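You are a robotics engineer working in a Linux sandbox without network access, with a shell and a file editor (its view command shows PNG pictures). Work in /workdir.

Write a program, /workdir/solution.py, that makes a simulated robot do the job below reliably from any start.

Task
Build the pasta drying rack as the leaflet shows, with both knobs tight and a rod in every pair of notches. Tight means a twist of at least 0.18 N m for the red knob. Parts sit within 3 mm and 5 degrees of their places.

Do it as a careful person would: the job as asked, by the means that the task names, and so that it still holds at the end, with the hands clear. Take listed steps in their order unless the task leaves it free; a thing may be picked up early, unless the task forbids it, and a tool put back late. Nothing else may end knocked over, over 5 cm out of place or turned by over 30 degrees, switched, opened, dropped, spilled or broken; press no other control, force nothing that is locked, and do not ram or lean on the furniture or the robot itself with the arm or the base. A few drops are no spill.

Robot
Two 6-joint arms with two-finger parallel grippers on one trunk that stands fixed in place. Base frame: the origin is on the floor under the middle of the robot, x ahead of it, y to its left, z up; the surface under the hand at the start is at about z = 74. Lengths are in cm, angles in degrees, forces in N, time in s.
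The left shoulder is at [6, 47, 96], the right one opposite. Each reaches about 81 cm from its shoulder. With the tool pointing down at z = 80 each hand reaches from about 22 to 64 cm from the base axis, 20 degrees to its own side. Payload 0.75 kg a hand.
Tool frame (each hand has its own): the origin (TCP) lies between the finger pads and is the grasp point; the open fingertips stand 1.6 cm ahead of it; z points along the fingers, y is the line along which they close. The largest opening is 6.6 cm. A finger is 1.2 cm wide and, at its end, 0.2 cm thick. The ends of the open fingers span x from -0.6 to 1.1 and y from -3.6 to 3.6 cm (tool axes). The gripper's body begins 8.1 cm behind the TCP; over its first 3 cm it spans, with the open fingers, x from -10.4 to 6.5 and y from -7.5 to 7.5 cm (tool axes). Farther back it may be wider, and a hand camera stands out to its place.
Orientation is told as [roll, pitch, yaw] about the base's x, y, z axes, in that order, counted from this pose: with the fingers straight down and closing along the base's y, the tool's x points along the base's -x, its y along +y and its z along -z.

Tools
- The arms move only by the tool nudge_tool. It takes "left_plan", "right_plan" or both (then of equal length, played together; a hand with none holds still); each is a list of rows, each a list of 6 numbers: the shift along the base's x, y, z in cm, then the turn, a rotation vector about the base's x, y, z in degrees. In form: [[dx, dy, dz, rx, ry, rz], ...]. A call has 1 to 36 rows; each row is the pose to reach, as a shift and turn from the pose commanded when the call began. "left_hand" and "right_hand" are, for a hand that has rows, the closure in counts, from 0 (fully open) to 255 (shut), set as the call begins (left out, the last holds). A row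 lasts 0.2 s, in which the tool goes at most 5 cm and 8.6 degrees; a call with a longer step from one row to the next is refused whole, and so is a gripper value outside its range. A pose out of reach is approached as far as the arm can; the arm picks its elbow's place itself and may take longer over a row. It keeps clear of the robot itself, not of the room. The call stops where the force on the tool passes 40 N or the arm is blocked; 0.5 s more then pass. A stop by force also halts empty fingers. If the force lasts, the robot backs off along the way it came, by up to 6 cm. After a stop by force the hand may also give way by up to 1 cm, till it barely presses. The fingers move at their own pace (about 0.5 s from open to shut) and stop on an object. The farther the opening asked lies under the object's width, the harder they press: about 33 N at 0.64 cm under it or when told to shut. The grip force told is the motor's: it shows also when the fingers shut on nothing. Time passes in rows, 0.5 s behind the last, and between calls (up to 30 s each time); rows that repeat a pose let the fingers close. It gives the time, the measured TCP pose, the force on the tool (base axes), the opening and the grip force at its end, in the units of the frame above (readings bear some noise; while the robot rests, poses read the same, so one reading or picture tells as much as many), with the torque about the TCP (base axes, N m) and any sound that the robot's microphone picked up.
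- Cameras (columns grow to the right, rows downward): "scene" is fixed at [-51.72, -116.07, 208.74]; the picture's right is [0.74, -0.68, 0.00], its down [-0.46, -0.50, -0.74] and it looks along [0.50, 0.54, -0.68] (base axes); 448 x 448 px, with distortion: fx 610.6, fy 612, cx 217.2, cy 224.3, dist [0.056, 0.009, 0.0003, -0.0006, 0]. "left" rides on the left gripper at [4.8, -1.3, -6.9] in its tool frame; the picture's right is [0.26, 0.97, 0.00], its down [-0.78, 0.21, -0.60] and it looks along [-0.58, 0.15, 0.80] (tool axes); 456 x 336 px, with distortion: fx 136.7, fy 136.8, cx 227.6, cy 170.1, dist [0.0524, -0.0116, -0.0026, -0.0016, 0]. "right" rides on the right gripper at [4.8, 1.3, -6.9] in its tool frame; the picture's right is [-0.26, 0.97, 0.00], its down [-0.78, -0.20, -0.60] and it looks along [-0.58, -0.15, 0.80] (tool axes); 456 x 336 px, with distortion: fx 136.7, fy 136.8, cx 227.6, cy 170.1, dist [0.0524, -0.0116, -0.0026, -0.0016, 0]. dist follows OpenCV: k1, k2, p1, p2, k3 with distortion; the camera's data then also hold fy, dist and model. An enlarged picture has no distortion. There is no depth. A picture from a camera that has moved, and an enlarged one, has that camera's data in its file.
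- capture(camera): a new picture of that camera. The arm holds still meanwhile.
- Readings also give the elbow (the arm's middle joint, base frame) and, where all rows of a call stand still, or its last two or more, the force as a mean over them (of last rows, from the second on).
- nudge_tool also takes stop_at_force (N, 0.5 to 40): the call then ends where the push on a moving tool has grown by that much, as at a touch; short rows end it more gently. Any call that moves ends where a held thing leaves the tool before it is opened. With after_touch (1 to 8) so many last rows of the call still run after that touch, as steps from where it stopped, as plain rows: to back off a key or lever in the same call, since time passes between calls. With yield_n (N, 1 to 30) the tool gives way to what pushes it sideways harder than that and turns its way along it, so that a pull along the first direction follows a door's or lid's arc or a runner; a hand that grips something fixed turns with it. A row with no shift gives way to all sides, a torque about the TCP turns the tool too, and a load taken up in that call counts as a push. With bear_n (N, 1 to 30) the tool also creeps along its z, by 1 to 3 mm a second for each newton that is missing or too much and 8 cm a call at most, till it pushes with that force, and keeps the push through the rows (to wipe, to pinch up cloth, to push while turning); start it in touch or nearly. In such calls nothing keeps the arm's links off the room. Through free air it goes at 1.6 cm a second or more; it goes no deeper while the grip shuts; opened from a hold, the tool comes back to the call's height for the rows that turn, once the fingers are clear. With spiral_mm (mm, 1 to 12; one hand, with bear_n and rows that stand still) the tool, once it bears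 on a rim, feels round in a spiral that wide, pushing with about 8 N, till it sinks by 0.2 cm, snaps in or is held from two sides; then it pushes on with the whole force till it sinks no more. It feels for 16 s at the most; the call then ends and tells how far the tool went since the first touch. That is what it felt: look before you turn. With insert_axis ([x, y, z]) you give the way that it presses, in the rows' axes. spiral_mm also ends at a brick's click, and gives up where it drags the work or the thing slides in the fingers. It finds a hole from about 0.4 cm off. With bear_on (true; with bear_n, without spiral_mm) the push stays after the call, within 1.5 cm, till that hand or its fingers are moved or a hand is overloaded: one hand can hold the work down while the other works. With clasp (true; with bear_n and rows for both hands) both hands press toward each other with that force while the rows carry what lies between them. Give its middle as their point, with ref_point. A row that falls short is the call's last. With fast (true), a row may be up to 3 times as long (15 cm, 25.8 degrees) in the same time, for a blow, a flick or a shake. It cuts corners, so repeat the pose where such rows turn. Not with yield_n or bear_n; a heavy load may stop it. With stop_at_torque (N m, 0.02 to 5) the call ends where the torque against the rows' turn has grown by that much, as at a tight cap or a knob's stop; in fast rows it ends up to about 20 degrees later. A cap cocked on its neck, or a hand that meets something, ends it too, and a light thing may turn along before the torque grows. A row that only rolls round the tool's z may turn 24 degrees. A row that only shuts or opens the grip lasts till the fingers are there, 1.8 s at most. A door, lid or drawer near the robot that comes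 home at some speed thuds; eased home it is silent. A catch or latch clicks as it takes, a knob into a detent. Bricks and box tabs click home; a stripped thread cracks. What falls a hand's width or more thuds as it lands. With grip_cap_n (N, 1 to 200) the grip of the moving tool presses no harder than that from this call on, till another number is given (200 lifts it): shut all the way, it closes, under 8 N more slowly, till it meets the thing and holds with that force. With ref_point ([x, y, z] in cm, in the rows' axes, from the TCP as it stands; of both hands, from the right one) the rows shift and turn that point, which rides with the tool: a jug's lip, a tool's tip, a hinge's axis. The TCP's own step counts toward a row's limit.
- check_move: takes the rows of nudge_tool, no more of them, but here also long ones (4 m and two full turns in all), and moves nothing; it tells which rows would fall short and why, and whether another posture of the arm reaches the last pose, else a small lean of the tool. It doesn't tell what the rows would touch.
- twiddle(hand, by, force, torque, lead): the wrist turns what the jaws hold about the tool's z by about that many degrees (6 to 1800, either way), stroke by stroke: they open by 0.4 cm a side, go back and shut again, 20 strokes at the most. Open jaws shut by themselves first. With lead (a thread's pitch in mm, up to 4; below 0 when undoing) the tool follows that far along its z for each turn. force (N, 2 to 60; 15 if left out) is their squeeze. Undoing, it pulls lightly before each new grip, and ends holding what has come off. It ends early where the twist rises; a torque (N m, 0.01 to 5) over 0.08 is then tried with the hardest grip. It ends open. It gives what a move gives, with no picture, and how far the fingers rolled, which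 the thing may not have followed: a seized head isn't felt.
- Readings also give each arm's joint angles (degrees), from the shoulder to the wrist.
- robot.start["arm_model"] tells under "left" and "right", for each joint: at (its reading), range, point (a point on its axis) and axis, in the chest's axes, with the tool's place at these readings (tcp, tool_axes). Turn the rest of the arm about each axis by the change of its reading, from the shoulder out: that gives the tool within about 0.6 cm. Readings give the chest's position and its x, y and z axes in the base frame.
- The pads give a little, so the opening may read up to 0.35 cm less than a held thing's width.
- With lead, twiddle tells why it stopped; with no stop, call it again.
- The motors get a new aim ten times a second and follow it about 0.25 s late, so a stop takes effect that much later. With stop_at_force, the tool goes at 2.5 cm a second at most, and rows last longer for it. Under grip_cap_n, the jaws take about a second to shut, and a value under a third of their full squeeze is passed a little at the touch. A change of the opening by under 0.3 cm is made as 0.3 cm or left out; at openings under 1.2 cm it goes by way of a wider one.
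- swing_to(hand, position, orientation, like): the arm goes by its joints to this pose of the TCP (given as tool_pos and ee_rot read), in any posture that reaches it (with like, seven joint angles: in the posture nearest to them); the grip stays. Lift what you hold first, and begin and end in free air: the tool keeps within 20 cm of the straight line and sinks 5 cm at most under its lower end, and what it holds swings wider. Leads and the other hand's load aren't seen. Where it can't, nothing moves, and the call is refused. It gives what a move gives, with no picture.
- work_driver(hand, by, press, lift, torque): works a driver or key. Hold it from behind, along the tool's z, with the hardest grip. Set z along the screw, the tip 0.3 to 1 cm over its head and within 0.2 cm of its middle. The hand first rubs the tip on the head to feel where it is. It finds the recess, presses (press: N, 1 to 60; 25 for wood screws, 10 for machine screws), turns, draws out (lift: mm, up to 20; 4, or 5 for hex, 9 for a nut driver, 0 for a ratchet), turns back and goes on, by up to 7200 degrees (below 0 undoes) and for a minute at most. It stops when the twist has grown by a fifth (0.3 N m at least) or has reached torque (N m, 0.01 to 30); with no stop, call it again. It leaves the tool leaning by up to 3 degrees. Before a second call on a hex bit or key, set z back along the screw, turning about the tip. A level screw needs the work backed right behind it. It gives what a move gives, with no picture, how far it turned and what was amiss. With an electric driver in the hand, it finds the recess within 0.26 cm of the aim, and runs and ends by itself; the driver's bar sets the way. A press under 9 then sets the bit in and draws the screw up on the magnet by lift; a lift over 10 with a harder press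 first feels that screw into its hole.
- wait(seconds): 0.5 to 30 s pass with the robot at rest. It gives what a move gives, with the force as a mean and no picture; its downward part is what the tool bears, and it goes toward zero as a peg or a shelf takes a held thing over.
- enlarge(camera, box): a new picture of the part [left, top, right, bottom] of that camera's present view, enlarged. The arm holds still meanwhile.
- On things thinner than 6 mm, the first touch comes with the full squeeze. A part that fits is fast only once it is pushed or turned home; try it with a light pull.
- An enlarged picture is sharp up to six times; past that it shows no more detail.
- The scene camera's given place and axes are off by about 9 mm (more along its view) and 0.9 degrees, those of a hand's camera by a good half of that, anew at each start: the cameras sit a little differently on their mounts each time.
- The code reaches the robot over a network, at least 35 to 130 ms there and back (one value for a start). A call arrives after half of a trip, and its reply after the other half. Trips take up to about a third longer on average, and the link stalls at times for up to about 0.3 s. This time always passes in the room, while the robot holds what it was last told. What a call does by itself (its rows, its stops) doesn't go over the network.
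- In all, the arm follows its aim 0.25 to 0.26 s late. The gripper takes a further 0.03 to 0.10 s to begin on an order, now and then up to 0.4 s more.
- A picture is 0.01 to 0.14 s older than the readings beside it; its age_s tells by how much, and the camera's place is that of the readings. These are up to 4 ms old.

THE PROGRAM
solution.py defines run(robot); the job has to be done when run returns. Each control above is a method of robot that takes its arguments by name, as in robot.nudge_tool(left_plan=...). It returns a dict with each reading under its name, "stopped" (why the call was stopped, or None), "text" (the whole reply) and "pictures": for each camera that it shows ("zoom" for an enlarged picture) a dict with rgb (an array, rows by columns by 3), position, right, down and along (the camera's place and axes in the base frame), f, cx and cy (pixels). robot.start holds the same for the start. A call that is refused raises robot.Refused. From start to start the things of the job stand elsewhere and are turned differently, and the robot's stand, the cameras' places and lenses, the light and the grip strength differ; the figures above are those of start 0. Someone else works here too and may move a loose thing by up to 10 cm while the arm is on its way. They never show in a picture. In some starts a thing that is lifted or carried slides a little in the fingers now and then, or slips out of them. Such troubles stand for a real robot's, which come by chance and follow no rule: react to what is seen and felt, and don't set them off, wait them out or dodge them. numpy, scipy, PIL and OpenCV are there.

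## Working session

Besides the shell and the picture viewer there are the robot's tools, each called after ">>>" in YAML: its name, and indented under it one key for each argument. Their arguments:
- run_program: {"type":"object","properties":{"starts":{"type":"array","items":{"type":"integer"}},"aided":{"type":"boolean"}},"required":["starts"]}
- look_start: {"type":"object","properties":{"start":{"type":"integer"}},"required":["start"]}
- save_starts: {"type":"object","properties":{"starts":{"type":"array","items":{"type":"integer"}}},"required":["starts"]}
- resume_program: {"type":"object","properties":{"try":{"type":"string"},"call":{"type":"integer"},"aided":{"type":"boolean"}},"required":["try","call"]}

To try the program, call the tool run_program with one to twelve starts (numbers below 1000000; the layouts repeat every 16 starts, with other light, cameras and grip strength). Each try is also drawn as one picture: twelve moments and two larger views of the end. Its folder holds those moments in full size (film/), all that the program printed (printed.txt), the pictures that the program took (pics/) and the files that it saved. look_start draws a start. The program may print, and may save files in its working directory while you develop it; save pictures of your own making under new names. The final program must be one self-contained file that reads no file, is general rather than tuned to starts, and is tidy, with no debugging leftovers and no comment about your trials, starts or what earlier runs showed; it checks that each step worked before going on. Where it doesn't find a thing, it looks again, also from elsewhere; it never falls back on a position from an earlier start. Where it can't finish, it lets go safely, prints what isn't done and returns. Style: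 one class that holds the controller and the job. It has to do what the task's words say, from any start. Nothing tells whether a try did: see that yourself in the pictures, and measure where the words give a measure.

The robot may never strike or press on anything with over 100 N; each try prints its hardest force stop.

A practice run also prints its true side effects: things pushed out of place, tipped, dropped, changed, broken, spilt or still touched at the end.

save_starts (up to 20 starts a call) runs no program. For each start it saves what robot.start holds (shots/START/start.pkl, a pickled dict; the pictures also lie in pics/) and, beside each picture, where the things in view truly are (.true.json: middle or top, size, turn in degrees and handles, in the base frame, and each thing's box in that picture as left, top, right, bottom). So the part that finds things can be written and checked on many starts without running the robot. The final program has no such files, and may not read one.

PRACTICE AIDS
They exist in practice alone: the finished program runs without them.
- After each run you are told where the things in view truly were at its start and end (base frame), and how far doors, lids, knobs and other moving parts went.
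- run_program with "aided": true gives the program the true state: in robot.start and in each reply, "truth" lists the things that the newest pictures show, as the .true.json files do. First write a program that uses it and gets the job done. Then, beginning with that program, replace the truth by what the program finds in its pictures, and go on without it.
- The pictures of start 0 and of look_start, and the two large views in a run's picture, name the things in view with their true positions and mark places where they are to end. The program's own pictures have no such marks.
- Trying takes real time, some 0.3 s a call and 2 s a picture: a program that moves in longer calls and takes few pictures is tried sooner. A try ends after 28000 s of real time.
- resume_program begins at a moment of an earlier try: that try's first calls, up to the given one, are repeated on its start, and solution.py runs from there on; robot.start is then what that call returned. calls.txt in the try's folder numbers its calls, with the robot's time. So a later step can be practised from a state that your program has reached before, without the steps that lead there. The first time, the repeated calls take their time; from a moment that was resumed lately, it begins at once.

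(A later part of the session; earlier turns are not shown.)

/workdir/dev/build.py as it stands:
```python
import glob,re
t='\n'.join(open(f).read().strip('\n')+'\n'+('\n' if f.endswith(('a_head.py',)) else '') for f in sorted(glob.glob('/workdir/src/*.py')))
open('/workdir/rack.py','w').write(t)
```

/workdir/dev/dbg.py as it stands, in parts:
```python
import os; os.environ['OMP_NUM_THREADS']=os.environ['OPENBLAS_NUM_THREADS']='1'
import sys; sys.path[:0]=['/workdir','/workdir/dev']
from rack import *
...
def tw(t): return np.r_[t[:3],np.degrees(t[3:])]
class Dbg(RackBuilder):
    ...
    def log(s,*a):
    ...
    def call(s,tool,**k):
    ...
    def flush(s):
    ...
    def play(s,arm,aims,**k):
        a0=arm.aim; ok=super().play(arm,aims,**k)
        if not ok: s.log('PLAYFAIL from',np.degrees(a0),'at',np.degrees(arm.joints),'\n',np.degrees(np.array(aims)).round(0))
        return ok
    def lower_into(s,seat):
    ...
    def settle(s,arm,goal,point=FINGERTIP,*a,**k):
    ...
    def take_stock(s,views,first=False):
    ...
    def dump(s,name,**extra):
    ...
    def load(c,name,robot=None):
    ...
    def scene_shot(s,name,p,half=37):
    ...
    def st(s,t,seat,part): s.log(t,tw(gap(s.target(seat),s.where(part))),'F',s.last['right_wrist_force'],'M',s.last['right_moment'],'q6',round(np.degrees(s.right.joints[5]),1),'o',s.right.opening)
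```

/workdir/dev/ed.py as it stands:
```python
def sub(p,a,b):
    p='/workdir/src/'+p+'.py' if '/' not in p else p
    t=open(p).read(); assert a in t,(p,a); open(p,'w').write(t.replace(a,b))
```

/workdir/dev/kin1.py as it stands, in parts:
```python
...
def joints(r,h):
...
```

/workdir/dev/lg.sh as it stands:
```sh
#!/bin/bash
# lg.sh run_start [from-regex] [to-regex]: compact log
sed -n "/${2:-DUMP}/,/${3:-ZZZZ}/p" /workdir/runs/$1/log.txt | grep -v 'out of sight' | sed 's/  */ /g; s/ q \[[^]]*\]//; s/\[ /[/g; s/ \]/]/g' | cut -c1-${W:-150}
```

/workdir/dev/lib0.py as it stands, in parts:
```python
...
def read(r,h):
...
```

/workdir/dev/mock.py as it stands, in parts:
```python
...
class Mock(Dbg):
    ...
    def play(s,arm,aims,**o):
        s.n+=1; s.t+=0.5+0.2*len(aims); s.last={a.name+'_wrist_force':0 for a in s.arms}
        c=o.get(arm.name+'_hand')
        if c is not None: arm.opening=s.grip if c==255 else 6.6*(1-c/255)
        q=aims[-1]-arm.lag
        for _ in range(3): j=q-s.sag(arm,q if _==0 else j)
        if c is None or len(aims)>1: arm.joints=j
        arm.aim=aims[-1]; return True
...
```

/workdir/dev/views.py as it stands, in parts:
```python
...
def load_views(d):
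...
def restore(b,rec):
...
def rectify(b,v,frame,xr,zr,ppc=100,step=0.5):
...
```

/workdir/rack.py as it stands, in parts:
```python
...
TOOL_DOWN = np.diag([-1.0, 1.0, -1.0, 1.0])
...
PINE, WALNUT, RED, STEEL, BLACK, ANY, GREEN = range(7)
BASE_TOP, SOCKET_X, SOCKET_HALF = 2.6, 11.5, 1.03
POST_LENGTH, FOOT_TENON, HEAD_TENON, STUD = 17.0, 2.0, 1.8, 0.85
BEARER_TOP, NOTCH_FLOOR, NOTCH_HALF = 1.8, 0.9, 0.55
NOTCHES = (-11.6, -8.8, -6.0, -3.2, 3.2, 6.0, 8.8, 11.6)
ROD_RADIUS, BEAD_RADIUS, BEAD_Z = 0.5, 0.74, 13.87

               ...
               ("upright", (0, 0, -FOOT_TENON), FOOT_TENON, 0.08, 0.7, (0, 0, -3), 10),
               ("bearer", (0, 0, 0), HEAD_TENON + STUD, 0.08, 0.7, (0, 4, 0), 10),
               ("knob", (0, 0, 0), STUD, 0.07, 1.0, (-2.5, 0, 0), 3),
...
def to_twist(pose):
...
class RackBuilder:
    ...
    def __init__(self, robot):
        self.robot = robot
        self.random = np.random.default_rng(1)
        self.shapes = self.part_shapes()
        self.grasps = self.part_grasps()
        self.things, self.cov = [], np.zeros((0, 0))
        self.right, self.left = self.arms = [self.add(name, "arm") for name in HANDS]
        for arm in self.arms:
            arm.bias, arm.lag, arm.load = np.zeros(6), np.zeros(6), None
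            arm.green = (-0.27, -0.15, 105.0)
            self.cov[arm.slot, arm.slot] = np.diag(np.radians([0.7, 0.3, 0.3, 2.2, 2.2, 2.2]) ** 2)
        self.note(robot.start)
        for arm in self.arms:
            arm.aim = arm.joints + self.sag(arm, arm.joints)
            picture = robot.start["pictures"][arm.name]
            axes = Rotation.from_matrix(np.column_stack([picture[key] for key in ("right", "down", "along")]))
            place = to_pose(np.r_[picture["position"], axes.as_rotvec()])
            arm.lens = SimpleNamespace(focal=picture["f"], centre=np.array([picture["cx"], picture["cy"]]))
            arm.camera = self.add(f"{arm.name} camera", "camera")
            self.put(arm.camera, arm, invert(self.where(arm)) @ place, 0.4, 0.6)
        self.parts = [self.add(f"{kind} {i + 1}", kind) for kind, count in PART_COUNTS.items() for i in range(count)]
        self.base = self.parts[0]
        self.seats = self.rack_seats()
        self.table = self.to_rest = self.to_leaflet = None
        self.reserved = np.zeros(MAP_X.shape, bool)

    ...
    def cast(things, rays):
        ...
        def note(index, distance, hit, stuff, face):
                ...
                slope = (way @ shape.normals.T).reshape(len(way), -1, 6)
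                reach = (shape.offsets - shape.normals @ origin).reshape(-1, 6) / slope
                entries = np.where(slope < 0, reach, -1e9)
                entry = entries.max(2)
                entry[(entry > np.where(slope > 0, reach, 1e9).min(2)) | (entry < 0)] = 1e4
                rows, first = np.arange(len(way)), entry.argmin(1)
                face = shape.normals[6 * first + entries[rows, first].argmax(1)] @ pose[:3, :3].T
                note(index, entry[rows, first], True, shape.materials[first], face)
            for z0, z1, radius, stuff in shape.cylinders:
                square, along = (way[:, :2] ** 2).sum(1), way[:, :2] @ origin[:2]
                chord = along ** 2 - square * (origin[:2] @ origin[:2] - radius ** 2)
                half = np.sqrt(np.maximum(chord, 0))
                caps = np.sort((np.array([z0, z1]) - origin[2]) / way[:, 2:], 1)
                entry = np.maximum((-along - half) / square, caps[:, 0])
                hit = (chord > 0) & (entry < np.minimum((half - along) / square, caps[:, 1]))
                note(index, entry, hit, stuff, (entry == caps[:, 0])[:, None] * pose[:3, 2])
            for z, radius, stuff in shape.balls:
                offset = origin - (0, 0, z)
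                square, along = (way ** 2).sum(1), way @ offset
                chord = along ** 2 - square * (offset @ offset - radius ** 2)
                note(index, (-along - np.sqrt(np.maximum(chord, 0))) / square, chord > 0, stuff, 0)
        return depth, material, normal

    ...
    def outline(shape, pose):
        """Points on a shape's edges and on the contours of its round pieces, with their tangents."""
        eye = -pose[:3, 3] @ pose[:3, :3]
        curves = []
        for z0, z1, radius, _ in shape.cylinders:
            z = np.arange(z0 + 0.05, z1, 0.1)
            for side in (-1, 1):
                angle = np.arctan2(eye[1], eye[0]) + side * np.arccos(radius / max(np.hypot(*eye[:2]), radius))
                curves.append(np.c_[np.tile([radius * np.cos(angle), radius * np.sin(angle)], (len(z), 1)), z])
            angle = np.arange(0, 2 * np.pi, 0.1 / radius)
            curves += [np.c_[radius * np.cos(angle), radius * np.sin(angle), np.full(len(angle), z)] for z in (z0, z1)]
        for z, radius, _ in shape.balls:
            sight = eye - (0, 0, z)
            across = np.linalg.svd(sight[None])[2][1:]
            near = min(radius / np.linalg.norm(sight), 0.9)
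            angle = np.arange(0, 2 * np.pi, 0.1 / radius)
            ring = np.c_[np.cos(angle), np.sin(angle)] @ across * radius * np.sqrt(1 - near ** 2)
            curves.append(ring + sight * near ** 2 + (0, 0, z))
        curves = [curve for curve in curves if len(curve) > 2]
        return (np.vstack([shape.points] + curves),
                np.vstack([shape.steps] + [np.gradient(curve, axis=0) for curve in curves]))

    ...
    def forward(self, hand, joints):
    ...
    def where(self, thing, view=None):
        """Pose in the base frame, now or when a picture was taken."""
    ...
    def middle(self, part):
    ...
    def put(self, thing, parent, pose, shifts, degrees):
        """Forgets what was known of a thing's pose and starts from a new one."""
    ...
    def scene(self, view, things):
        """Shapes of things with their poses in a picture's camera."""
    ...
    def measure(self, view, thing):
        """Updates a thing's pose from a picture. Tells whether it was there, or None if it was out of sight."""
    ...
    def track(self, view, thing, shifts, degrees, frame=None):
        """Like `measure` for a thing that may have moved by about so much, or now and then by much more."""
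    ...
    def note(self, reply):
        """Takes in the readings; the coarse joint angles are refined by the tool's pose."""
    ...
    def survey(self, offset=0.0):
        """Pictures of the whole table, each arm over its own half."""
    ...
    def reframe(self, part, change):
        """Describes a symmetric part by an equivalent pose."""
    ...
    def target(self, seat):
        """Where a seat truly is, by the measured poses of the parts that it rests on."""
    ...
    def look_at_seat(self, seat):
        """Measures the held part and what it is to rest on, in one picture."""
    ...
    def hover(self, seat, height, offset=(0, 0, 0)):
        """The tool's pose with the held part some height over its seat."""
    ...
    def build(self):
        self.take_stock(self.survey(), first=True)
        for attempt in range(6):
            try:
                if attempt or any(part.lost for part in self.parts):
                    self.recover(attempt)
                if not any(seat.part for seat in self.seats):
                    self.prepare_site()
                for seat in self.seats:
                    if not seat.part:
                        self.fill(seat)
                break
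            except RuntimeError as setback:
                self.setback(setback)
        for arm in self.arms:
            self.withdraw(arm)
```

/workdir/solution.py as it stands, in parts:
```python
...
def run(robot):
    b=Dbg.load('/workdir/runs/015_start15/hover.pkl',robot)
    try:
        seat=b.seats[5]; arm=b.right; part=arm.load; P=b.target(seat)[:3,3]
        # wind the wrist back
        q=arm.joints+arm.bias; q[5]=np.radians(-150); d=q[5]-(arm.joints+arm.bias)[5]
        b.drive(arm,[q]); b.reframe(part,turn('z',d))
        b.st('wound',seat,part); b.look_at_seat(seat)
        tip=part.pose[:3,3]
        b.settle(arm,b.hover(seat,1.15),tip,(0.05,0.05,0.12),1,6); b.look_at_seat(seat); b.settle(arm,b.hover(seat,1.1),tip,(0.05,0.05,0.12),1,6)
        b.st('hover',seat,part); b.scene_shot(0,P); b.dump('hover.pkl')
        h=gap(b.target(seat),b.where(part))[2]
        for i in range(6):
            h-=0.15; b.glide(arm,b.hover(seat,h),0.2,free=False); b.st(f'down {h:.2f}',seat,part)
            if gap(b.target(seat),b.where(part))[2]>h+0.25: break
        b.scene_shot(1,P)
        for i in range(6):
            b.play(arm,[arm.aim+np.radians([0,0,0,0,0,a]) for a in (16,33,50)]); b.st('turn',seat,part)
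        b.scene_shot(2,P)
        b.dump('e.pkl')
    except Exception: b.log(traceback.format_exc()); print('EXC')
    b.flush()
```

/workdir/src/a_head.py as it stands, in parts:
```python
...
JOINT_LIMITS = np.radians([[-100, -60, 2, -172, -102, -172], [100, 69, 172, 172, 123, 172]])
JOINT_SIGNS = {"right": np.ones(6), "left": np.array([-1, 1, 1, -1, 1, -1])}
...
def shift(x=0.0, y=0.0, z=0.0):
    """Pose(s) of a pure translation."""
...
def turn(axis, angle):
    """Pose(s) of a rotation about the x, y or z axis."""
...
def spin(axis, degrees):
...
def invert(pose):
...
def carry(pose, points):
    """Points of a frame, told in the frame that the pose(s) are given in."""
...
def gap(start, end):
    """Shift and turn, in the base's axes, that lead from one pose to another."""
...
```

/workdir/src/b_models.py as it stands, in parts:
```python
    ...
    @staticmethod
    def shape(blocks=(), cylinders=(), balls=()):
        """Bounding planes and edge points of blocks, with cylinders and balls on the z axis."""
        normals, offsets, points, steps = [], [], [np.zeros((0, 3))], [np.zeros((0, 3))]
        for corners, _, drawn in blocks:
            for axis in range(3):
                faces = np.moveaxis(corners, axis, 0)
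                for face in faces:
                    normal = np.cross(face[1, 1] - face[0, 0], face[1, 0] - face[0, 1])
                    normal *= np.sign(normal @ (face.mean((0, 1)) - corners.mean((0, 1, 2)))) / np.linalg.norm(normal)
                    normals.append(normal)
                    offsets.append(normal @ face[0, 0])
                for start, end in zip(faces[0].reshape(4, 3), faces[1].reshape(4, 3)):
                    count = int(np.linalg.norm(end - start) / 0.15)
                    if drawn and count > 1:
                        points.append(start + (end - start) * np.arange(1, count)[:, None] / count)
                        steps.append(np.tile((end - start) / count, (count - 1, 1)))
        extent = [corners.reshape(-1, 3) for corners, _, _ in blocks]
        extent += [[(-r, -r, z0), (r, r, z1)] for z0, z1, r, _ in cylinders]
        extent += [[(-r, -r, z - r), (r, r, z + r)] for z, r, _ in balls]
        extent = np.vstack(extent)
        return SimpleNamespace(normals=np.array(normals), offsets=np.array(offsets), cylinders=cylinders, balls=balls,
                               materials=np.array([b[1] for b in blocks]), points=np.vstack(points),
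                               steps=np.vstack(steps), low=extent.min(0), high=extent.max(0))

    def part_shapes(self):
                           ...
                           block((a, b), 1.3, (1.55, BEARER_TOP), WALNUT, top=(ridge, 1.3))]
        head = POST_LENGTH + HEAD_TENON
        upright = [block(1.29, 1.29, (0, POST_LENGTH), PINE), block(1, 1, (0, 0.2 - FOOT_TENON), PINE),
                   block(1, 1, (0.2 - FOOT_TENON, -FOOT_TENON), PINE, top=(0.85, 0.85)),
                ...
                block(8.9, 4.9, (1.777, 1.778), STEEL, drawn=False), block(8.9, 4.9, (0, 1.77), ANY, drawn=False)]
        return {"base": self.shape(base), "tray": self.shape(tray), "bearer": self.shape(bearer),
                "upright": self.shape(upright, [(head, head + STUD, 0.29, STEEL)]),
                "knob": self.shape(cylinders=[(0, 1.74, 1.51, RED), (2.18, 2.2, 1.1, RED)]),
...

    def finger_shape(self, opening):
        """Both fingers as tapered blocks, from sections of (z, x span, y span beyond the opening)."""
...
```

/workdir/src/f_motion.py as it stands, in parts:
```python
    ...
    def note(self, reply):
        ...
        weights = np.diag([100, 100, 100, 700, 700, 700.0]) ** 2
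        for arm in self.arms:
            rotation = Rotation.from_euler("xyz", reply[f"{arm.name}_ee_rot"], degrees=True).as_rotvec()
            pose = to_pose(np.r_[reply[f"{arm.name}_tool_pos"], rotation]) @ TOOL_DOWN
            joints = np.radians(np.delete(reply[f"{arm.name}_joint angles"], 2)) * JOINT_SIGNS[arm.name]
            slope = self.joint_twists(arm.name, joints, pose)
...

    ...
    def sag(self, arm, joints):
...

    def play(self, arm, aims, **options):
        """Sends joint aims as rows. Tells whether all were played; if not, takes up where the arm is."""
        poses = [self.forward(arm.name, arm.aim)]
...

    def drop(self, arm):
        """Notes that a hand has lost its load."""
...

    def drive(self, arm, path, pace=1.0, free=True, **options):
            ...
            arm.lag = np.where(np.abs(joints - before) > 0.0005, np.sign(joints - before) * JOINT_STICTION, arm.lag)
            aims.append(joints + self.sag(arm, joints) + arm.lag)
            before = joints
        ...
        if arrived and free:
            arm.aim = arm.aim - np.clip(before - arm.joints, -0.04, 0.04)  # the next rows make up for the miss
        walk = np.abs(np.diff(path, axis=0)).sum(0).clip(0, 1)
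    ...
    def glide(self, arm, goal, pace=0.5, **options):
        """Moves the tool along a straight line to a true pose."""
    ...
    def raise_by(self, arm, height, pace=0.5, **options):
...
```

View /tmp/m.png

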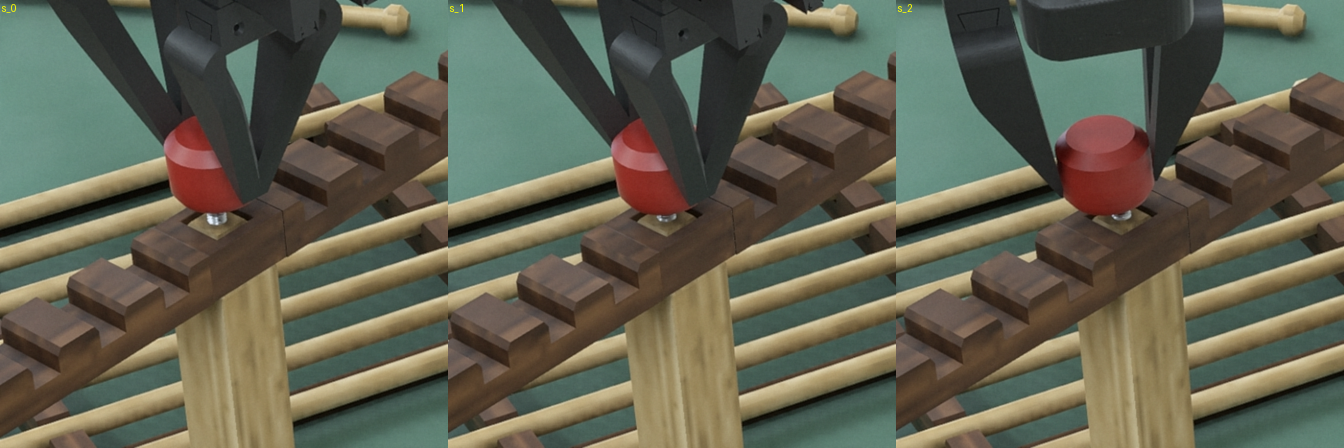

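```bash
cd /workdir; python3 -c "
import json,glob
f=sorted(glob.glob('shots/15/pics/*scene.true.json'))[0]
d=json.load(open(f))
print(str(d)[:700])
print([x for x in (d if isinstance(d,list) else d['things']) if 'knob' in str(x)][:1])
"; for s in 9 12; do W=130 dev/lg.sh 013_start$s 'FILL knob' | grep -E -B3 'LOWERED|gripped' | grep -E 'LOWERED|gripped|drive|pushed' | head -14; done; cd dev; python3 - <<'E'
from views import *
V=load_views('017_start15'); b=Dbg.load('/workdir/runs/017_start15/e.pkl'); b.logf=open('/dev/null','w')
ims=[]
for vid in (65,67):
    v=restore(b,V[vid]); p=b.right.load; W=b.where(p); eye=carry(invert(W),b.where(v.arm.camera,v)[None,:3,3])[0]; print(eye)
    ims.append(rectify(b,v,W@spin('x',90),(-2,2),(-2,2),110,0.25))
cv2.imwrite('/tmp/m.png',np.hstack(ims))
E
```

```text
{'time_s': 0.0, 'things': [{'name': 'rack base', 'centre': [47.7, -10.3, 75.5], 'size': [28.0, 13.0, 3.1], 'yaw': -49.0, 'tilt': 0, 'foot_top_z': [74.0, 77.1], 'box': [136, 172, 275, 252]}, {'name': 'flour tray', 'centre': [46.6, -49.5, 74.9], 'size': [18.0, 10.0, 1.8], 'yaw': -147.0, 'tilt': 0, 'foot_top_z': [74.0, 75.8], 'box': [231, 305, 332, 412]}, {'name': 'square upright', 'centre': [38.4, -29.8, 75.3], 'size': [2.6, 2.6, 21.5], 'yaw': -86.0, 'tilt': 90, 'foot_top_z': [74.0, 76.6], 'box': [143, 262, 247, 311]}, {'name': 'notched bearer', 'centre': [25.7, -4.0, 74.9], 'size': [25.8, 2.6, 1.8], 'yaw': -87.0, 'tilt': 0, 'foot_top_z': [74.0, 75.8], 'box': [80, 181, 126, 262]}, {'name': 'sq
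[{'name': 'red knob', 'centre': [28.0, -43.9, 75.1], 'size': [3.0, 3.0, 2.2], 'yaw': 127.0, 'tilt': 0, 'foot_top_z': [74.0, 76.2], 'box': [160, 353, 178, 374]}]
[211 269s] drive right 3 1.6s at [45.24 -48.67 75.92] miss [-0.29 -0.02 0.04 -0.06 0.77 0.16] F [0.3, -1.1, 2.8] o 5.03
[212 270s] drive right 1 0.8s at [45.05 -48.65 75.84] miss [-0.11 -0.03 0.12 -0.08 0.25 -0.24] F [3.3, 0.2, -4.8] o 5.03
[213 271s] gripped 2.9
[227 288s] drive right 1 1.1s at [42.11 -13.67 97.66] miss [-0.06 -0.05 -0.51 -0.27 0.07 -0.06] F [3.7, 4.5, 16.2] o 2.9
[229 290s] pushed 1.5 [42.08 -13.7 97.64] [-4.3, -3.4, 11.6]
[229 290s] LOWERED False [0.03 0.04 0.51 0.46 -0.28 0.05]
[292 368s] pushed 1.5 [43.6 -16.46 97.53] [-4.5, -1.6, 9.5]
[293 369s] drive right 1 1.0s at [43.56 -16.41 97.41] miss [-0.03 0.01 -0.31 -0.06 0.41 -0.04] F [-1.8, -1.1, 9.6] o 2.85
[295 371s] pushed 3 [43.46 -16.34 97.28] [0.3, 0.6, 12.8]
[295 371s] LOWERED True [-0.08 0.06 0.07 0.07 -0.12 0.07]
[329 444s] drive right 3 1.8s at [23.78 -37.5 75.9] miss [0.1 -0.04 0.06 0.05 0.08 0.74] F [-1.7, -1.8, 2.4] o 4.97
[330 445s] gripped 2.88
[338 459s] drive right 2 1.7s at [43.77 -16.28 98.04] miss [-0.05 -0.13 -0.77 -0.85 0.67 -0.07] F [3.1, 2.9, 14.3] o 2.88
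[340 461s] pushed 1.5 [43.76 -16.29 98.03] [-2.4, -0.9, 9.9]
[330 390s] drive right 3 1.4s at [25.43 -22.59 75.81] miss [-0.44 -0.32 0.15 -1.25 1.27 -0.05] F [-1.8, -1.9, 2.5] o 4.96
[331 391s] drive right 1 1.0s at [25.46 -22.35 76.06] miss [-0.47 -0.56 -0.1 -1.78 1.45 -0.37] F [1.4, 0.0, -5.8] o 4.96
[332 392s] gripped 2.81
[345 406s] drive right 1 1.0s at [43.19 -15.03 97.59] miss [-0.19 0.28 -0.12 -0.35 0.86 0.37] F [7.2, 1.1, 17.6] o 2.77
[346 408s] drive right 1 1.0s at [43.19 -15.03 97.57] miss [-0.19 0.28 -0.22 -0.35 0.86 0.27] F [4.2, -2.8, 13.7] o 2.75
[348 410s] pushed 3 [43.22 -15.04 97.54] [4.4, -1.9, 13.9]
[348 410s] LOWERED True [0.24 -0.26 0.08 0.32 -0.82 -0.29]
[380 474s] drive right 3 1.5s at [25.55 -12.34 75.93] miss [0. -0.02 0.04 0.13 -0.05 0.01] F [1.1, 1.9, 3.2] o 4.96
[381 475s] gripped 2.86
[394 495s] drive right 1 1.0s at [42.65 -14.23 97.99] miss [-0.16 -0.1 -0.64 -0.48 0.88 0.12] F [4.1, 3.1, 14.1] o 2.88
[396 497s] pushed 1.5 [42.63 -14.25 97.99] [-0.8, -1.2, 10.4]
[396 497s] LOWERED False [0.18 0.1 0.65 0.59 -1.12 -0.1]
[ -0.16  -0.81 -13.92]
[  1.27  -5.3  -11.83]
```

View /tmp/m.png

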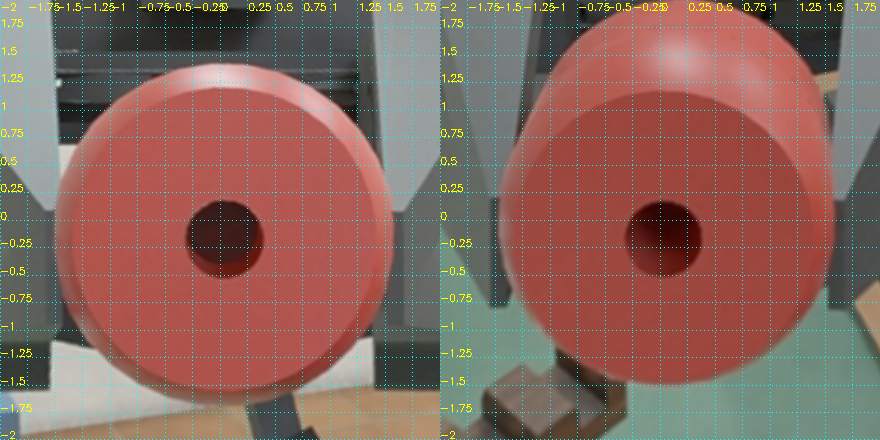

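```bash
cd /workdir; python3 - <<'E'
import sys,re; sys.path.insert(0,'dev')
from ed import sub
sub('b_models','''    def shape(blocks=(), cylinders=(), balls=()):
        """Bounding planes and edge points of blocks, with cylinders and balls on the z axis."""''','''    def shape(blocks=(), profile=(), material=None):
        """Bounding planes and edge points of blocks, with a round piece whose profile gives radii along z."""''')
sub('b_models','''        extent = [corners.reshape(-1, 3) for corners, _, _ in blocks]
        extent += [[(-r, -r, z0), (r, r, z1)] for z0, z1, r, _ in cylinders]
        extent += [[(-r, -r, z - r), (r, r, z + r)] for z, r, _ in balls]
        extent = np.vstack(extent)
        return SimpleNamespace(normals=np.array(normals), offsets=np.array(offsets), cylinders=cylinders, balls=balls,
''','''        extent = np.vstack([corners.reshape(-1, 3) for corners, _, _ in blocks] + [[(-r, -r, z), (r, r, z)] for z, r in profile])
        return SimpleNamespace(normals=np.array(normals), offsets=np.array(offsets), profile=profile, material=material,
''')
t=open('src/b_models.py').read()
a=t.index('                "upright": self.shape(upright'); c=t.index('    def finger_shape')
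t=t[:a]+'''                "upright": self.shape(upright, [(head, 0.29), (POST_LENGTH + BEARER_TOP + STUD, 0.29)], STEEL),
                "knob": self.shape((), [(0, 1.35), (0.6, 1.5), (1.74, 1.5), (2.2, 1.1)], RED),
                "rod": self.shape((), [(-z, r) for z, r in bead[::-1]] + bead, PINE)}

'''+t[c:]
t=t.replace('''        return {"base": self.shape(base)''','''        bead = [(13.4, ROD_RADIUS), (13.7, 0.73), (14.2, 0.73), (14.6, 0.35)]
        return {"base": self.shape(base)''')
open('src/b_models.py','w').write(t)
t=open('src/c_vision.py').read()
a=t.index('            for z0, z1, radius, stuff in shape.cylinders:'); c=t.index('        return depth, material, normal')
t=t[:a]+'''            for (z0, r0), (z1, r1) in zip(shape.profile, shape.profile[1:]):
                taper = (r1 - r0) / (z1 - z0)
                radius, growth = r0 + taper * (origin[2] - z0), taper * way[:, 2]
                square, along = (way[:, :2] ** 2).sum(1) - growth ** 2, way[:, :2] @ origin[:2] - radius * growth
                chord = along ** 2 - square * (origin[:2] @ origin[:2] - radius ** 2)
                entry = (-along - np.sqrt(np.maximum(chord, 0))) / square
                z = origin[2] + entry * way[:, 2]
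                note(index, entry, (chord > 0) & (z > z0) & (z < z1), shape.material, -taper * pose[:3, 2])
            for (z, radius), side in zip([*shape.profile[:1], *shape.profile[-1:]], (-2, 2)):
                entry = (z - origin[2]) / way[:, 2]
                hit = np.linalg.norm(origin[:2] + entry[:, None] * way[:, :2], axis=1) < radius
                note(index, entry, hit, shape.material, side * pose[:3, 2])
'''+t[c:]
a=t.index('        for z0, z1, radius, _ in shape.cylinders:'); c=t.index('        curves = [curve for curve')
t=t[:a]+'''        for z, radius in shape.profile:
            angle = np.arange(0, 2 * np.pi, 0.1 / radius)
            curves.append(np.c_[radius * np.cos(angle), radius * np.sin(angle), np.full(len(angle), z)])
        for (z0, r0), (z1, r1) in zip(shape.profile, shape.profile[1:]):
            z, taper = np.arange(z0 + 0.04, z1, 0.09), (r1 - r0) / (z1 - z0)
            grazing = (r0 + taper * (eye[2] - z0)) / np.hypot(*eye[:2])
            for side in (-1, 1) if abs(grazing) < 1 else ():
                angle = np.arctan2(eye[1], eye[0]) + side * np.arccos(grazing)
                curves.append(np.c_[np.outer(r0 + taper * (z - z0), (np.cos(angle), np.sin(angle))), z])
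'''+t[c:]
open('src/c_vision.py','w').write(t)
sub('a_head','17.0, 2.0, 1.8, 0.85','17.0, 2.0, 1.72, 0.8')
sub('a_head','ROD_RADIUS, BEAD_RADIUS, BEAD_Z = 0.5, 0.74, 13.87','ROD_RADIUS = 0.5')
sub('a_head','HEAD_TENON + STUD','BEARER_TOP + STUD')
E
python3 dev/build.py; grep -n 'BEAD\|cylinders\|balls' rack.py; cd dev; python3 - <<'E'
from views import *
V=load_views('015_start15'); b=Dbg.load('/workdir/runs/015_start15/hover.pkl'); b.logf=sys.stdout
os.chdir('/tmp'); ims=[]
for vid in (60,61,62,63,64):
    v=restore(b,V[vid]); p=b.right.load or b.parts[7]
    if vid>60:
        p.pose=invert(b.grasps['knob'].poses[11]); b.put(p,b.right,p.pose,0.2,3)
    b.measure(v,p); print('   ',tw(to_twist(p.pose@invert(TOOL_DOWN)))); ims.append(v.canvas[100:300,130:330]); b.cur=None
V=load_views('014_start15')
for vid in (68,70,72,74):
    v=restore(b,V[vid]); C=b.where(v.arm.camera,v)[:3,3]
    p=b.parts[6+(vid==70)] if vid<72 else min([p for p in b.parts if p.kind=='rod'],key=lambda p:b.middle(p)[2])
    b.track(v,p,0.1,0.5); ims.append(cv2.resize(v.canvas[:,61:395],(200,200),interpolation=cv2.INTER_AREA)); b.cur=None
ims.append(ims[0]*0)
cv2.imwrite('/tmp/m.png',cv2.resize(np.vstack([np.hstack(ims[:5]),np.hstack(ims[5:])])[...,::-1],None,fx=1.3,fy=1.3))
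E
```

```text
[217 268s]   v 60 knob 2 OK q=0.82/0.50 n=68 d [-0.03  0.    0.04 -0.01  0.   -0.  ]
    [ 29.29 -51.97  74.     0.02 180.    -0.  ]
[217 268s]   v 61 knob 2 OK q=0.74/0.50 n=62 d [-0.05  0.05  0.28  1.04  0.96  0.02]
    [  0.03   0.     1.74  -0.59   1.01 -30.  ]
[217 268s]   v 62 knob 2 OK q=0.77/0.50 n=65 d [ 0.01  0.    0.16  0.84  0.54 -0.  ]
    [  0.     0.01   1.79  -0.73   0.75 -29.99]
[217 268s]   v 63 knob 2 OK q=0.77/0.50 n=62 d [-0.04  0.    0.18  0.75  1.48 -0.  ]
    [  0.04  -0.02   1.79  -0.31   1.66 -29.99]
[217 268s]   v 64 knob 2 OK q=0.77/0.50 n=63 d [-0.03  0.05  0.2   1.53  1.06  0.01]
    [  0.04   0.02   1.77  -1.21   1.38 -30.  ]
[217 268s]   v 68 knob 1 BAD q=0.30/0.08 n=118 d [ 0.08  1.01 -0.27 -5.12  0.67  0.03]
[217 268s]   v 70 knob 2 BAD q=0.33/0.10 n=117 d [-0.16 -0.87 -0.35  7.4  -1.08 -0.19]
[217 268s]   v 72 rod 2 OK q=0.46/0.13 n=120 d [-0.02 -0.02 -0.11 -0.05  0.03  0.01]
[217 268s]   v 74 rod 2 OK q=0.85/0.50 n=104 d [ 0.06 -0.01  0.04 -0.02  0.42 -0.01]
```

View /tmp/m.png

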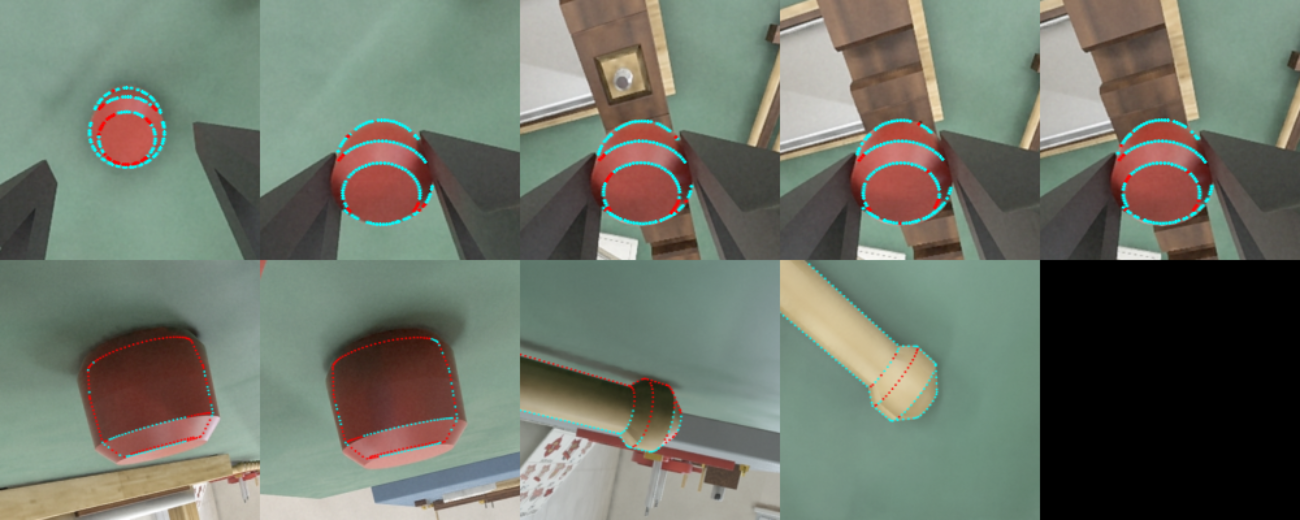

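```bash
cd /workdir; python3 - <<'E'
t=open('solution.py').read()
t=t.replace("        # wind the wrist back\n","        b.put(part,arm,invert(b.grasps['knob'].poses[11])@shift(z=0.14),0.15,1.5); b.look_at_seat(seat)\n")
open('solution.py','w').write(t)
E
```

```text
(no output)
```

>>> resume_program:
  try: "015_start15"
  call: 217

```text
start 15: the program ran to its end; ended at 295 s after 18 calls; force stops 0; side effects: rack knob1 is still touched; picture: runs/019_start15/film.png
truly, at the start (base frame, cm): rack base middle [47.7, -10.3, 75.5], turned -49.0 degrees; flour tray middle [46.6, -49.5, 74.9], turned -147.0 degrees; square upright middle [38.4, -29.8, 75.3], turned -86.0 degrees; notched bearer middle [25.7, -4.0, 74.9], turned -87.0 degrees; square upright middle [39.1, -36.0, 75.3], turned -87.0 degrees; notched bearer middle [30.8, -11.0, 74.9], turned -90.0 degrees; drying rod middle [45.3, 46.9, 74.7], turned 148.0 degrees; drying rod middle [41.2, 29.3, 75.6], turned 8.0 degrees; drying rod middle [41.7, 26.1, 75.6], turned 8.0 degrees; drying rod middle [42.1, 23.0, 75.6], turned 8.0 degrees; drying rod middle [42.6, 19.8, 75.6], turned 8.0 degrees; drying rod middle [43.1, 16.6, 75.6], turned 8.0 degrees; drying rod middle [43.5, 13.5, 75.6], turned 8.0 degrees; drying rod middle [44.0, 10.3, 75.6], turned 8.0 degrees; red knob middle [28.0, -43.9, 75.1], turned 127.0 degrees; red knob middle [29.4, -51.7, 75.1], turned 135.0 degrees
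truly, at the end (base frame, cm): rack base middle [42.4, -15.6, 75.5], turned -62.0 degrees; flour tray middle [42.4, -15.6, 77.5], turned 119.0 degrees; square upright middle [36.9, -5.4, 85.4], turned -61.0 degrees; notched bearer middle [47.9, -25.7, 94.5], turned -152.0 degrees; square upright middle [47.9, -25.7, 85.4], turned -62.0 degrees; notched bearer middle [37.0, -5.4, 94.5], turned -151.0 degrees; drying rod middle [45.3, 46.9, 74.7], turned 148.0 degrees; drying rod middle [41.2, 29.3, 75.6], turned 8.0 degrees; drying rod middle [41.7, 26.1, 75.6], turned 8.0 degrees; drying rod middle [42.1, 23.0, 75.6], turned 8.0 degrees; drying rod middle [42.6, 19.8, 75.6], turned 8.0 degrees; drying rod middle [43.1, 16.6, 75.6], turned 8.0 degrees; drying rod middle [43.5, 13.5, 75.6], turned 8.0 degrees; drying rod middle [44.0, 10.3, 75.6], turned 8.0 degrees; red knob middle [28.0, -43.9, 75.1], turned 127.0 degrees; red knob middle [36.3, -4.9, 97.6], turned 93.0 degrees
```

```bash
cd /workdir; W=200 dev/lg.sh 019_start15 'knob' | grep -v -E 'drive|tray|base 1|upright 2';  python3 dev/mont.py /tmp/m.png 3 1 runs/019_start15/s_*.png
```

```text
[218 268s] v 64 knob 2 OK q=0.75/0.50 n=57 d [-0.01 0.04 0.05 1.44 0.7 0.]
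[218 268s] v 64 bearer 1 OK q=0.87/0.52 n=58 d [0.01 0.05 -0.01 0.01 0.07 -0.09]
[218 268s] v 64 upright 1 OK q=0.87/0.50 n=41 d [-0.01 0.05 0. 0.05 0.01 -0.05]
[219 274s] wound [0. 0.16 1.56 -0.12 -0.41 -60.06] F [-4.3, -5.2, -2.5] M [0.16, -0.11, -0.02] q6 -150.7 o 2.86
[220 274s] v 65 knob 2 OK q=0.72/0.50 n=61 d [0.02 -0.01 0.09 0.56 0.27 0.01]
[220 274s] v 65 bearer 1 OK q=0.77/0.52 n=73 d [0.09 -0.09 0. -0.18 0.2 0.14]
[221 278s] REPLY nudge_tool ['right hand out of reach, approached as far as the arm can: row 10 (row 10: joint 6 at its end (1 is at the shoulder); short by 0.2 cm and 5.0 degrees)']
[221 278s] PLAYFAIL from [52.3 33.92 51.97 3.51 92.59 -150.81] at [52.51 34.48 53.38 3.19 92.51 -175.18] 
 [[52. 34. 53. 3. 93. -154.]
 [52. 34. 53. 3. 93. -157.]
 [52. 34. 53. 3. 92. -160.]
 [52. 34. 53. 3. 92. -163.]
 [52. 34. 53. 3. 92. -166.]
 [52. 34. 53. 3. 92. -168.]
 [52. 34. 53. 3. 92. -171.]
 [52. 34. 53. 3. 92. -174.]
 [52. 34. 53. 3. 92. -177.]
 [52. 34. 53. 3. 92. -180.]
 [52. 34. 53. 3. 92. -183.]
 [52. 32. 54. 3. 92. -186.]
 [53. 32. 54. 3. 92. -189.]
 [53. 32. 54. 3. 92. -192.]
 [53. 32. 54. 3. 92. -195.]
 [53. 32. 54. 3. 92. -198.]
 [53. 32. 54. 3. 92. -201.]
 [53. 32. 54. 3. 91. -204.]
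 [53. 32. 54. 3. 91. -207.]
 [53. 32. 54. 3. 91. -210.]
 [53. 32. 54. 3. 91. -211.]]
[221 278s] settled False [0.08 -0.12 -0.05 0.7 -0.35 35.38]
[222 278s] v 66 knob 2 OK q=0.67/0.50 n=56 d [0.02 -0.01 0.04 0.21 -0.06 -0.]
[222 278s] v 66 bearer 1 OK q=0.81/0.51 n=66 d [0.01 0.02 0.01 0.03 0.09 -0.11]
[222 278s] v 66 upright 1 OK q=0.87/0.50 n=16 d [-0.03 -0.07 0.01 -0.04 0.04 0.08]
[223 279s] REPLY nudge_tool ['right hand out of reach, approached as far as the arm can: row 1 (row 1: joint 6 at its end (1 is at the shoulder); short by 0.4 cm and 3.0 degrees)']
[223 279s] PLAYFAIL from [52.51 33.27 52.93 3.19 92.51 -175.18] at [52.67 34.47 53.45 3.08 92.48 -175.2] 
 [[53. 32. 53. 3. 92. -178.]
 [53. 32. 54. 3. 92. -181.]
 [53. 32. 54. 3. 92. -184.]
 [53. 32. 54. 3. 92. -187.]
 [53. 32. 54. 3. 92. -190.]
 [53. 32. 54. 3. 92. -192.]
 [53. 32. 54. 3. 91. -195.]
 [53. 32. 54. 3. 91. -198.]
 [53. 32. 55. 3. 91. -201.]
 [53. 32. 55. 3. 91. -204.]
 [53. 32. 55. 3. 91. -207.]
 [53. 32. 55. 3. 91. -210.]
 [53. 32. 55. 3. 91. -211.]]
[223 279s] settled False [0.2 -0.17 -0.07 0.88 -0.61 35.21]
[223 279s] hover [-0.19 0.18 1.17 -0.88 0.61 -35.21] F [1.5, 1.5, 1.3] M [0.03, 0.09, 0.01] q6 -175.2 o 2.86
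[224 279s] REPLY capture ['taken']
[225 279s] DUMP hover.pkl call 225
[226 280s] REPLY nudge_tool ['right hand out of reach, approached as far as the arm can: row 1 (row 1: joint 6 at its end (1 is at the shoulder); short by 0.3 cm and 2.0 degrees)']
[226 280s] PLAYFAIL from [52.67 33.26 53. 3.08 92.48 -175.2] at [53.01 34.47 53.49 2.53 92.61 -175.19] 
 [[53. 32. 53. 3. 92. -177.]
 [53. 32. 53. 3. 92. -178.]
 [53. 32. 54. 3. 92. -180.]
 [53. 32. 54. 3. 92. -181.]
 [53. 32. 54. 3. 92. -183.]
 [53. 32. 54. 3. 92. -184.]
 [53. 32. 54. 3. 92. -186.]
 [53. 32. 54. 3. 92. -187.]
 [53. 32. 54. 3. 92. -189.]
 [53. 32. 54. 3. 92. -190.]
 [53. 32. 54. 3. 91. -192.]
 [53. 32. 54. 3. 91. -193.]
 [53. 32. 54. 3. 91. -195.]
 [53. 32. 54. 3. 91. -196.]
 [53. 32. 55. 3. 91. -198.]
 [53. 32. 55. 3. 91. -200.]
 [53. 32. 55. 3. 91. -201.]
 [53. 32. 55. 3. 91. -203.]
 [53. 32. 55. 3. 91. -204.]
 [53. 32. 55. 3. 91. -206.]
 [53. 32. 55. 3. 91. -207.]
 [53. 32. 55. 3. 91. -209.]
 [53. 32. 55. 3. 90. -210.]
 [53. 32. 55. 3. 90. -211.]]
[226 280s] down 1.02 [-0.32 0.19 1.15 -1.22 0.13 -34.89] F [-0.2, -1.5, -1.3] M [0.15, -0.01, -0.01] q6 -175.2 o 2.86
[227 281s] REPLY nudge_tool ['right hand out of reach, approached as far as the arm can: row 2 (row 2: joint 6 at its end (1 is at the shoulder); short by 0.3 cm and 3.0 degrees)']
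[227 281s] PLAYFAIL from [53.01 33.26 53.04 2.53 92.61 -175.19] at [53.38 34.45 53.52 2.41 92.57 -175.2] 
 [[53. 32. 53. 2. 92. -177.]
 [53. 32. 54. 2. 92. -178.]
 [53. 32. 54. 2. 92. -180.]
 [53. 32. 54. 2. 92. -181.]
 [53. 32. 54. 2. 92. -183.]
 [53. 32. 54. 2. 92. -184.]
 [53. 32. 54. 2. 92. -186.]
 [53. 32. 54. 2. 92. -187.]
 [53. 32. 54. 2. 92. -189.]
 [53. 32. 54. 2. 91. -190.]
 [53. 32. 54. 2. 91. -192.]
 [53. 32. 55. 2. 91. -193.]
 [53. 32. 55. 2. 91. -195.]
 [53. 32. 55. 2. 91. -196.]
 [53. 32. 55. 2. 91. -198.]
 [53. 32. 55. 2. 91. -199.]
 [53. 32. 55. 2. 91. -201.]
 [53. 32. 55. 2. 91. -203.]
 [53. 32. 55. 2. 91. -204.]
 [53. 32. 55. 2. 90. -206.]
 [53. 32. 55. 2. 90. -207.]
 [53. 32. 55. 3. 90. -209.]
 [53. 32. 56. 3. 90. -210.]
 [53. 32. 56. 3. 90. -211.]]
[227 281s] down 0.87 [-0.54 0.36 1.15 -1.22 0.01 -34.52] F [4.8, 7.1, 1.9] M [-0.02, 0.08, -0.03] q6 -175.2 o 2.86
[229 284s] turn [-0.63 0.33 1.15 -1.61 -0.7 -84.05] F [-0.4, -1.8, -1.3] M [-0.01, -0.04, 0.0] q6 -125.6 o 2.86
[230 286s] turn [-0.63 0.4 1.3 -1.48 -1.25 -134.08] F [-1.2, -2.6, -1.4] M [0.12, -0.16, 0.01] q6 -75.5 o 2.86
[231 288s] turn [-0.66 0.43 1.01 1.5 1.76 176.05] F [6.3, 8.4, 4.0] M [-0.1, 0.18, 0.03] q6 -25.7 o 2.86
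[232 291s] turn [-0.72 0.4 1.01 0.67 1.67 126.05] F [-0.8, -0.1, -2.1] M [0.08, -0.16, 0.0] q6 24.3 o 2.86
[233 293s] turn [-0.63 0.42 0.99 -0.17 1.03 75.79] F [2.2, 4.3, 0.8] M [-0.01, 0.11, 0.01] q6 74.6 o 2.86
[234 295s] turn [-0.57 0.43 1.15 -0.65 0.4 25.76] F [4.4, 5.9, 1.7] M [-0.01, 0.12, 0.01] q6 124.6 o 2.86
[235 295s] DUMP e.pkl call 235
```

View /tmp/m.png

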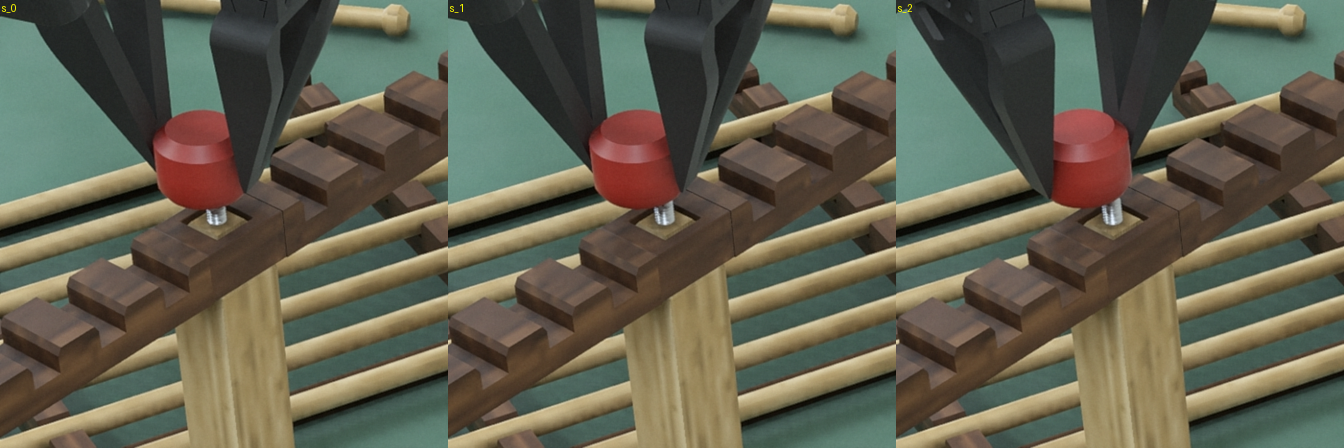

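```bash
cd /workdir; python3 - <<'E'
import sys,re; sys.path.insert(0,'dev')
from ed import sub
t=open('src/f_motion.py').read()
a=t.index('    def play(self'); c=t.index('    def drop(self')
t=t[:a]+'''    def swing(self, arm, aim):
        """Goes to joint aims by the joints. Unlike rows this is absolute, and can pass a straight wrist."""
        pose = self.forward(arm.name, aim) @ TOOL_DOWN
        try:
            reply = self.call("swing_to", hand=arm.name, position=pose[:3, 3].tolist(),
                              orientation=Rotation.from_matrix(pose[:3, :3]).as_euler("xyz", degrees=True).tolist(),
                              like=np.insert(np.degrees(aim) * JOINT_SIGNS[arm.name], 2, 0).tolist())
        except self.robot.Refused:
            return False
        arm.aim = arm.joints if reply["stopped"] else aim
        return not reply["stopped"]

    def anchor(self, arm):
        """Makes the motors' aim known again, where the arm stands."""
        arm.aim, arm.trim = arm.joints + self.sag(arm, arm.joints), np.zeros(6)
        self.swing(arm, arm.aim.clip(*JOINT_LIMITS))

    def send(self, arm, aims, **options):
        """Sends joint aims as rows. Tells whether all were played."""
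        poses = [self.forward(arm.name, arm.aim)]
        for before, aim in zip([arm.aim, *aims], aims):
            step = gap(poses[-1], self.forward(arm.name, aim))
            limit = 8.2 if np.abs(aim - before)[:5].any() else 23.5
            count = int(max(np.linalg.norm(step[:3]) / 4.7, np.degrees(np.linalg.norm(step[3:])) / limit)) + 1
            poses += list(self.forward(arm.name, np.linspace(before, aim, count + 1)[1:]))
        for first in range(0, len(poses) - 1, 36):
            rows = np.array([gap(poses[first], pose) for pose in poses[first + 1:first + 37]])
            rows[:, 3:] = np.degrees(rows[:, 3:])
            reply = self.call("nudge_tool", **{f"{arm.name}_plan": rows.round(4).tolist()}, **options)
            if reply["stopped"]:
                arm.aim = arm.joints
                return False
            if "out of reach" in reply["text"]:
                self.anchor(arm)
                return False
        arm.aim = aims[-1]
        return True

    def play(self, arm, aims, **options):
        """Plays joint aims, and minds the loads. Tells whether all were played."""
        bends = np.array([arm.aim, *aims])[:, 4]
        straight = np.flatnonzero((np.abs(bends[1:]) < 0.2) | (bends[1:] * bends[:-1] < 0))
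        if len(straight) and np.abs(bends - bends[0]).max() > 0.2:
            first, last = straight[0], straight[np.argmax(np.diff(straight, append=999) > 1)] + 1
            last = min(last, len(aims) - 1)
            done = (self.send(arm, aims[:first] or [arm.aim], **options)
                    and (self.swing(arm, aims[last]) or self.send(arm, aims[first:last + 1]))
                    and (last + 1 == len(aims) or self.play(arm, aims[last + 1:])))
        else:
            done = self.send(arm, aims, **options)
        for each in self.arms:
            if each.load and each.opening < 0.1:
                self.drop(each)
        return done

'''+t[c:]
open('src/f_motion.py','w').write(t)
sub('f_motion',"aims.append(joints + self.sag(arm, joints) + arm.lag)","aims.append(joints + self.sag(arm, joints) + arm.lag + arm.trim)")
sub('f_motion',"arm.aim = arm.aim - np.clip(before - arm.joints, -0.04, 0.04)  # the next rows make up for the miss","arm.trim = np.clip(arm.trim + before - arm.joints, -0.035, 0.035)")
sub('b_init',"arm.bias, arm.lag, arm.load = np.zeros(6), np.zeros(6), None","arm.bias, arm.lag, arm.load = np.zeros(6), np.zeros(6), None")
sub('b_init',"            arm.aim = arm.joints + self.sag(arm, arm.joints)\n","")
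sub('k_job',"""        self.take_stock(self.survey(), first=True)
""","""        for arm in self.arms:
            self.anchor(arm)
        self.take_stock(self.survey(), first=True)
""")
sub('/workdir/dev/dbg.py',"""np.degrees(arm.joints),'\\n',np.degrees(np.array(aims)).round(0))""","""np.degrees(arm.joints),'to',np.degrees(aims[-1]))""")
sub('/workdir/dev/mock.py',"-arm.lag","-arm.lag-arm.trim")
E
python3 dev/build.py
cat > solution.py <<'E'
import sys; sys.path.insert(0,'/workdir/dev')
from dbg import *
def run(robot):
    b=Dbg.load('/workdir/runs/015_start15/hover.pkl',robot)
    try:
        seat=b.seats[5]; arm=b.right; part=arm.load; P=b.target(seat)[:3,3]
        b.raise_by(arm,1); b.log(b.where(arm)[:3,3]); b.anchor(arm); b.log('anchored',b.where(arm)[:3,3])
        b.put(part,arm,invert(b.grasps['knob'].poses[11])@shift(z=0.14),0.15,1.5); b.look_at_seat(seat)
        q=arm.aim.copy(); q[5]=np.radians(-155); b.play(arm,list(np.linspace(arm.aim,q,10)[1:]))
        b.reframe(part,turn('z',gap(b.where(part),b.target(seat))[5]))
        b.st('wound',seat,part); b.look_at_seat(seat)
        tip=part.pose[:3,3]
        b.settle(arm,b.hover(seat,1.15),tip,(0.05,0.05,0.12),1,6); b.look_at_seat(seat); b.settle(arm,b.hover(seat,1.1),tip,(0.05,0.05,0.12),1,6)
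        b.st('hover',seat,part); b.scene_shot(0,P); b.dump('hover.pkl')
        h=gap(b.target(seat),b.where(part))[2]
        for i in range(6):
            h-=0.15; b.glide(arm,b.hover(seat,h),0.2,free=False); b.st(f'down {h:.2f}',seat,part)
            if gap(b.target(seat),b.where(part))[2]>h+0.25: break
        b.scene_shot(1,P); b.dump('down.pkl')
        for i in range(5):
            b.play(arm,[arm.aim+np.radians([0,0,0,0,0,a]) for a in (21,42,63)]); b.st('turn',seat,part)
        b.scene_shot(2,P)
        b.dump('e.pkl')
    except Exception: b.log(traceback.format_exc()); print('EXC')
    b.flush()
E
```

```text
(no output)
```

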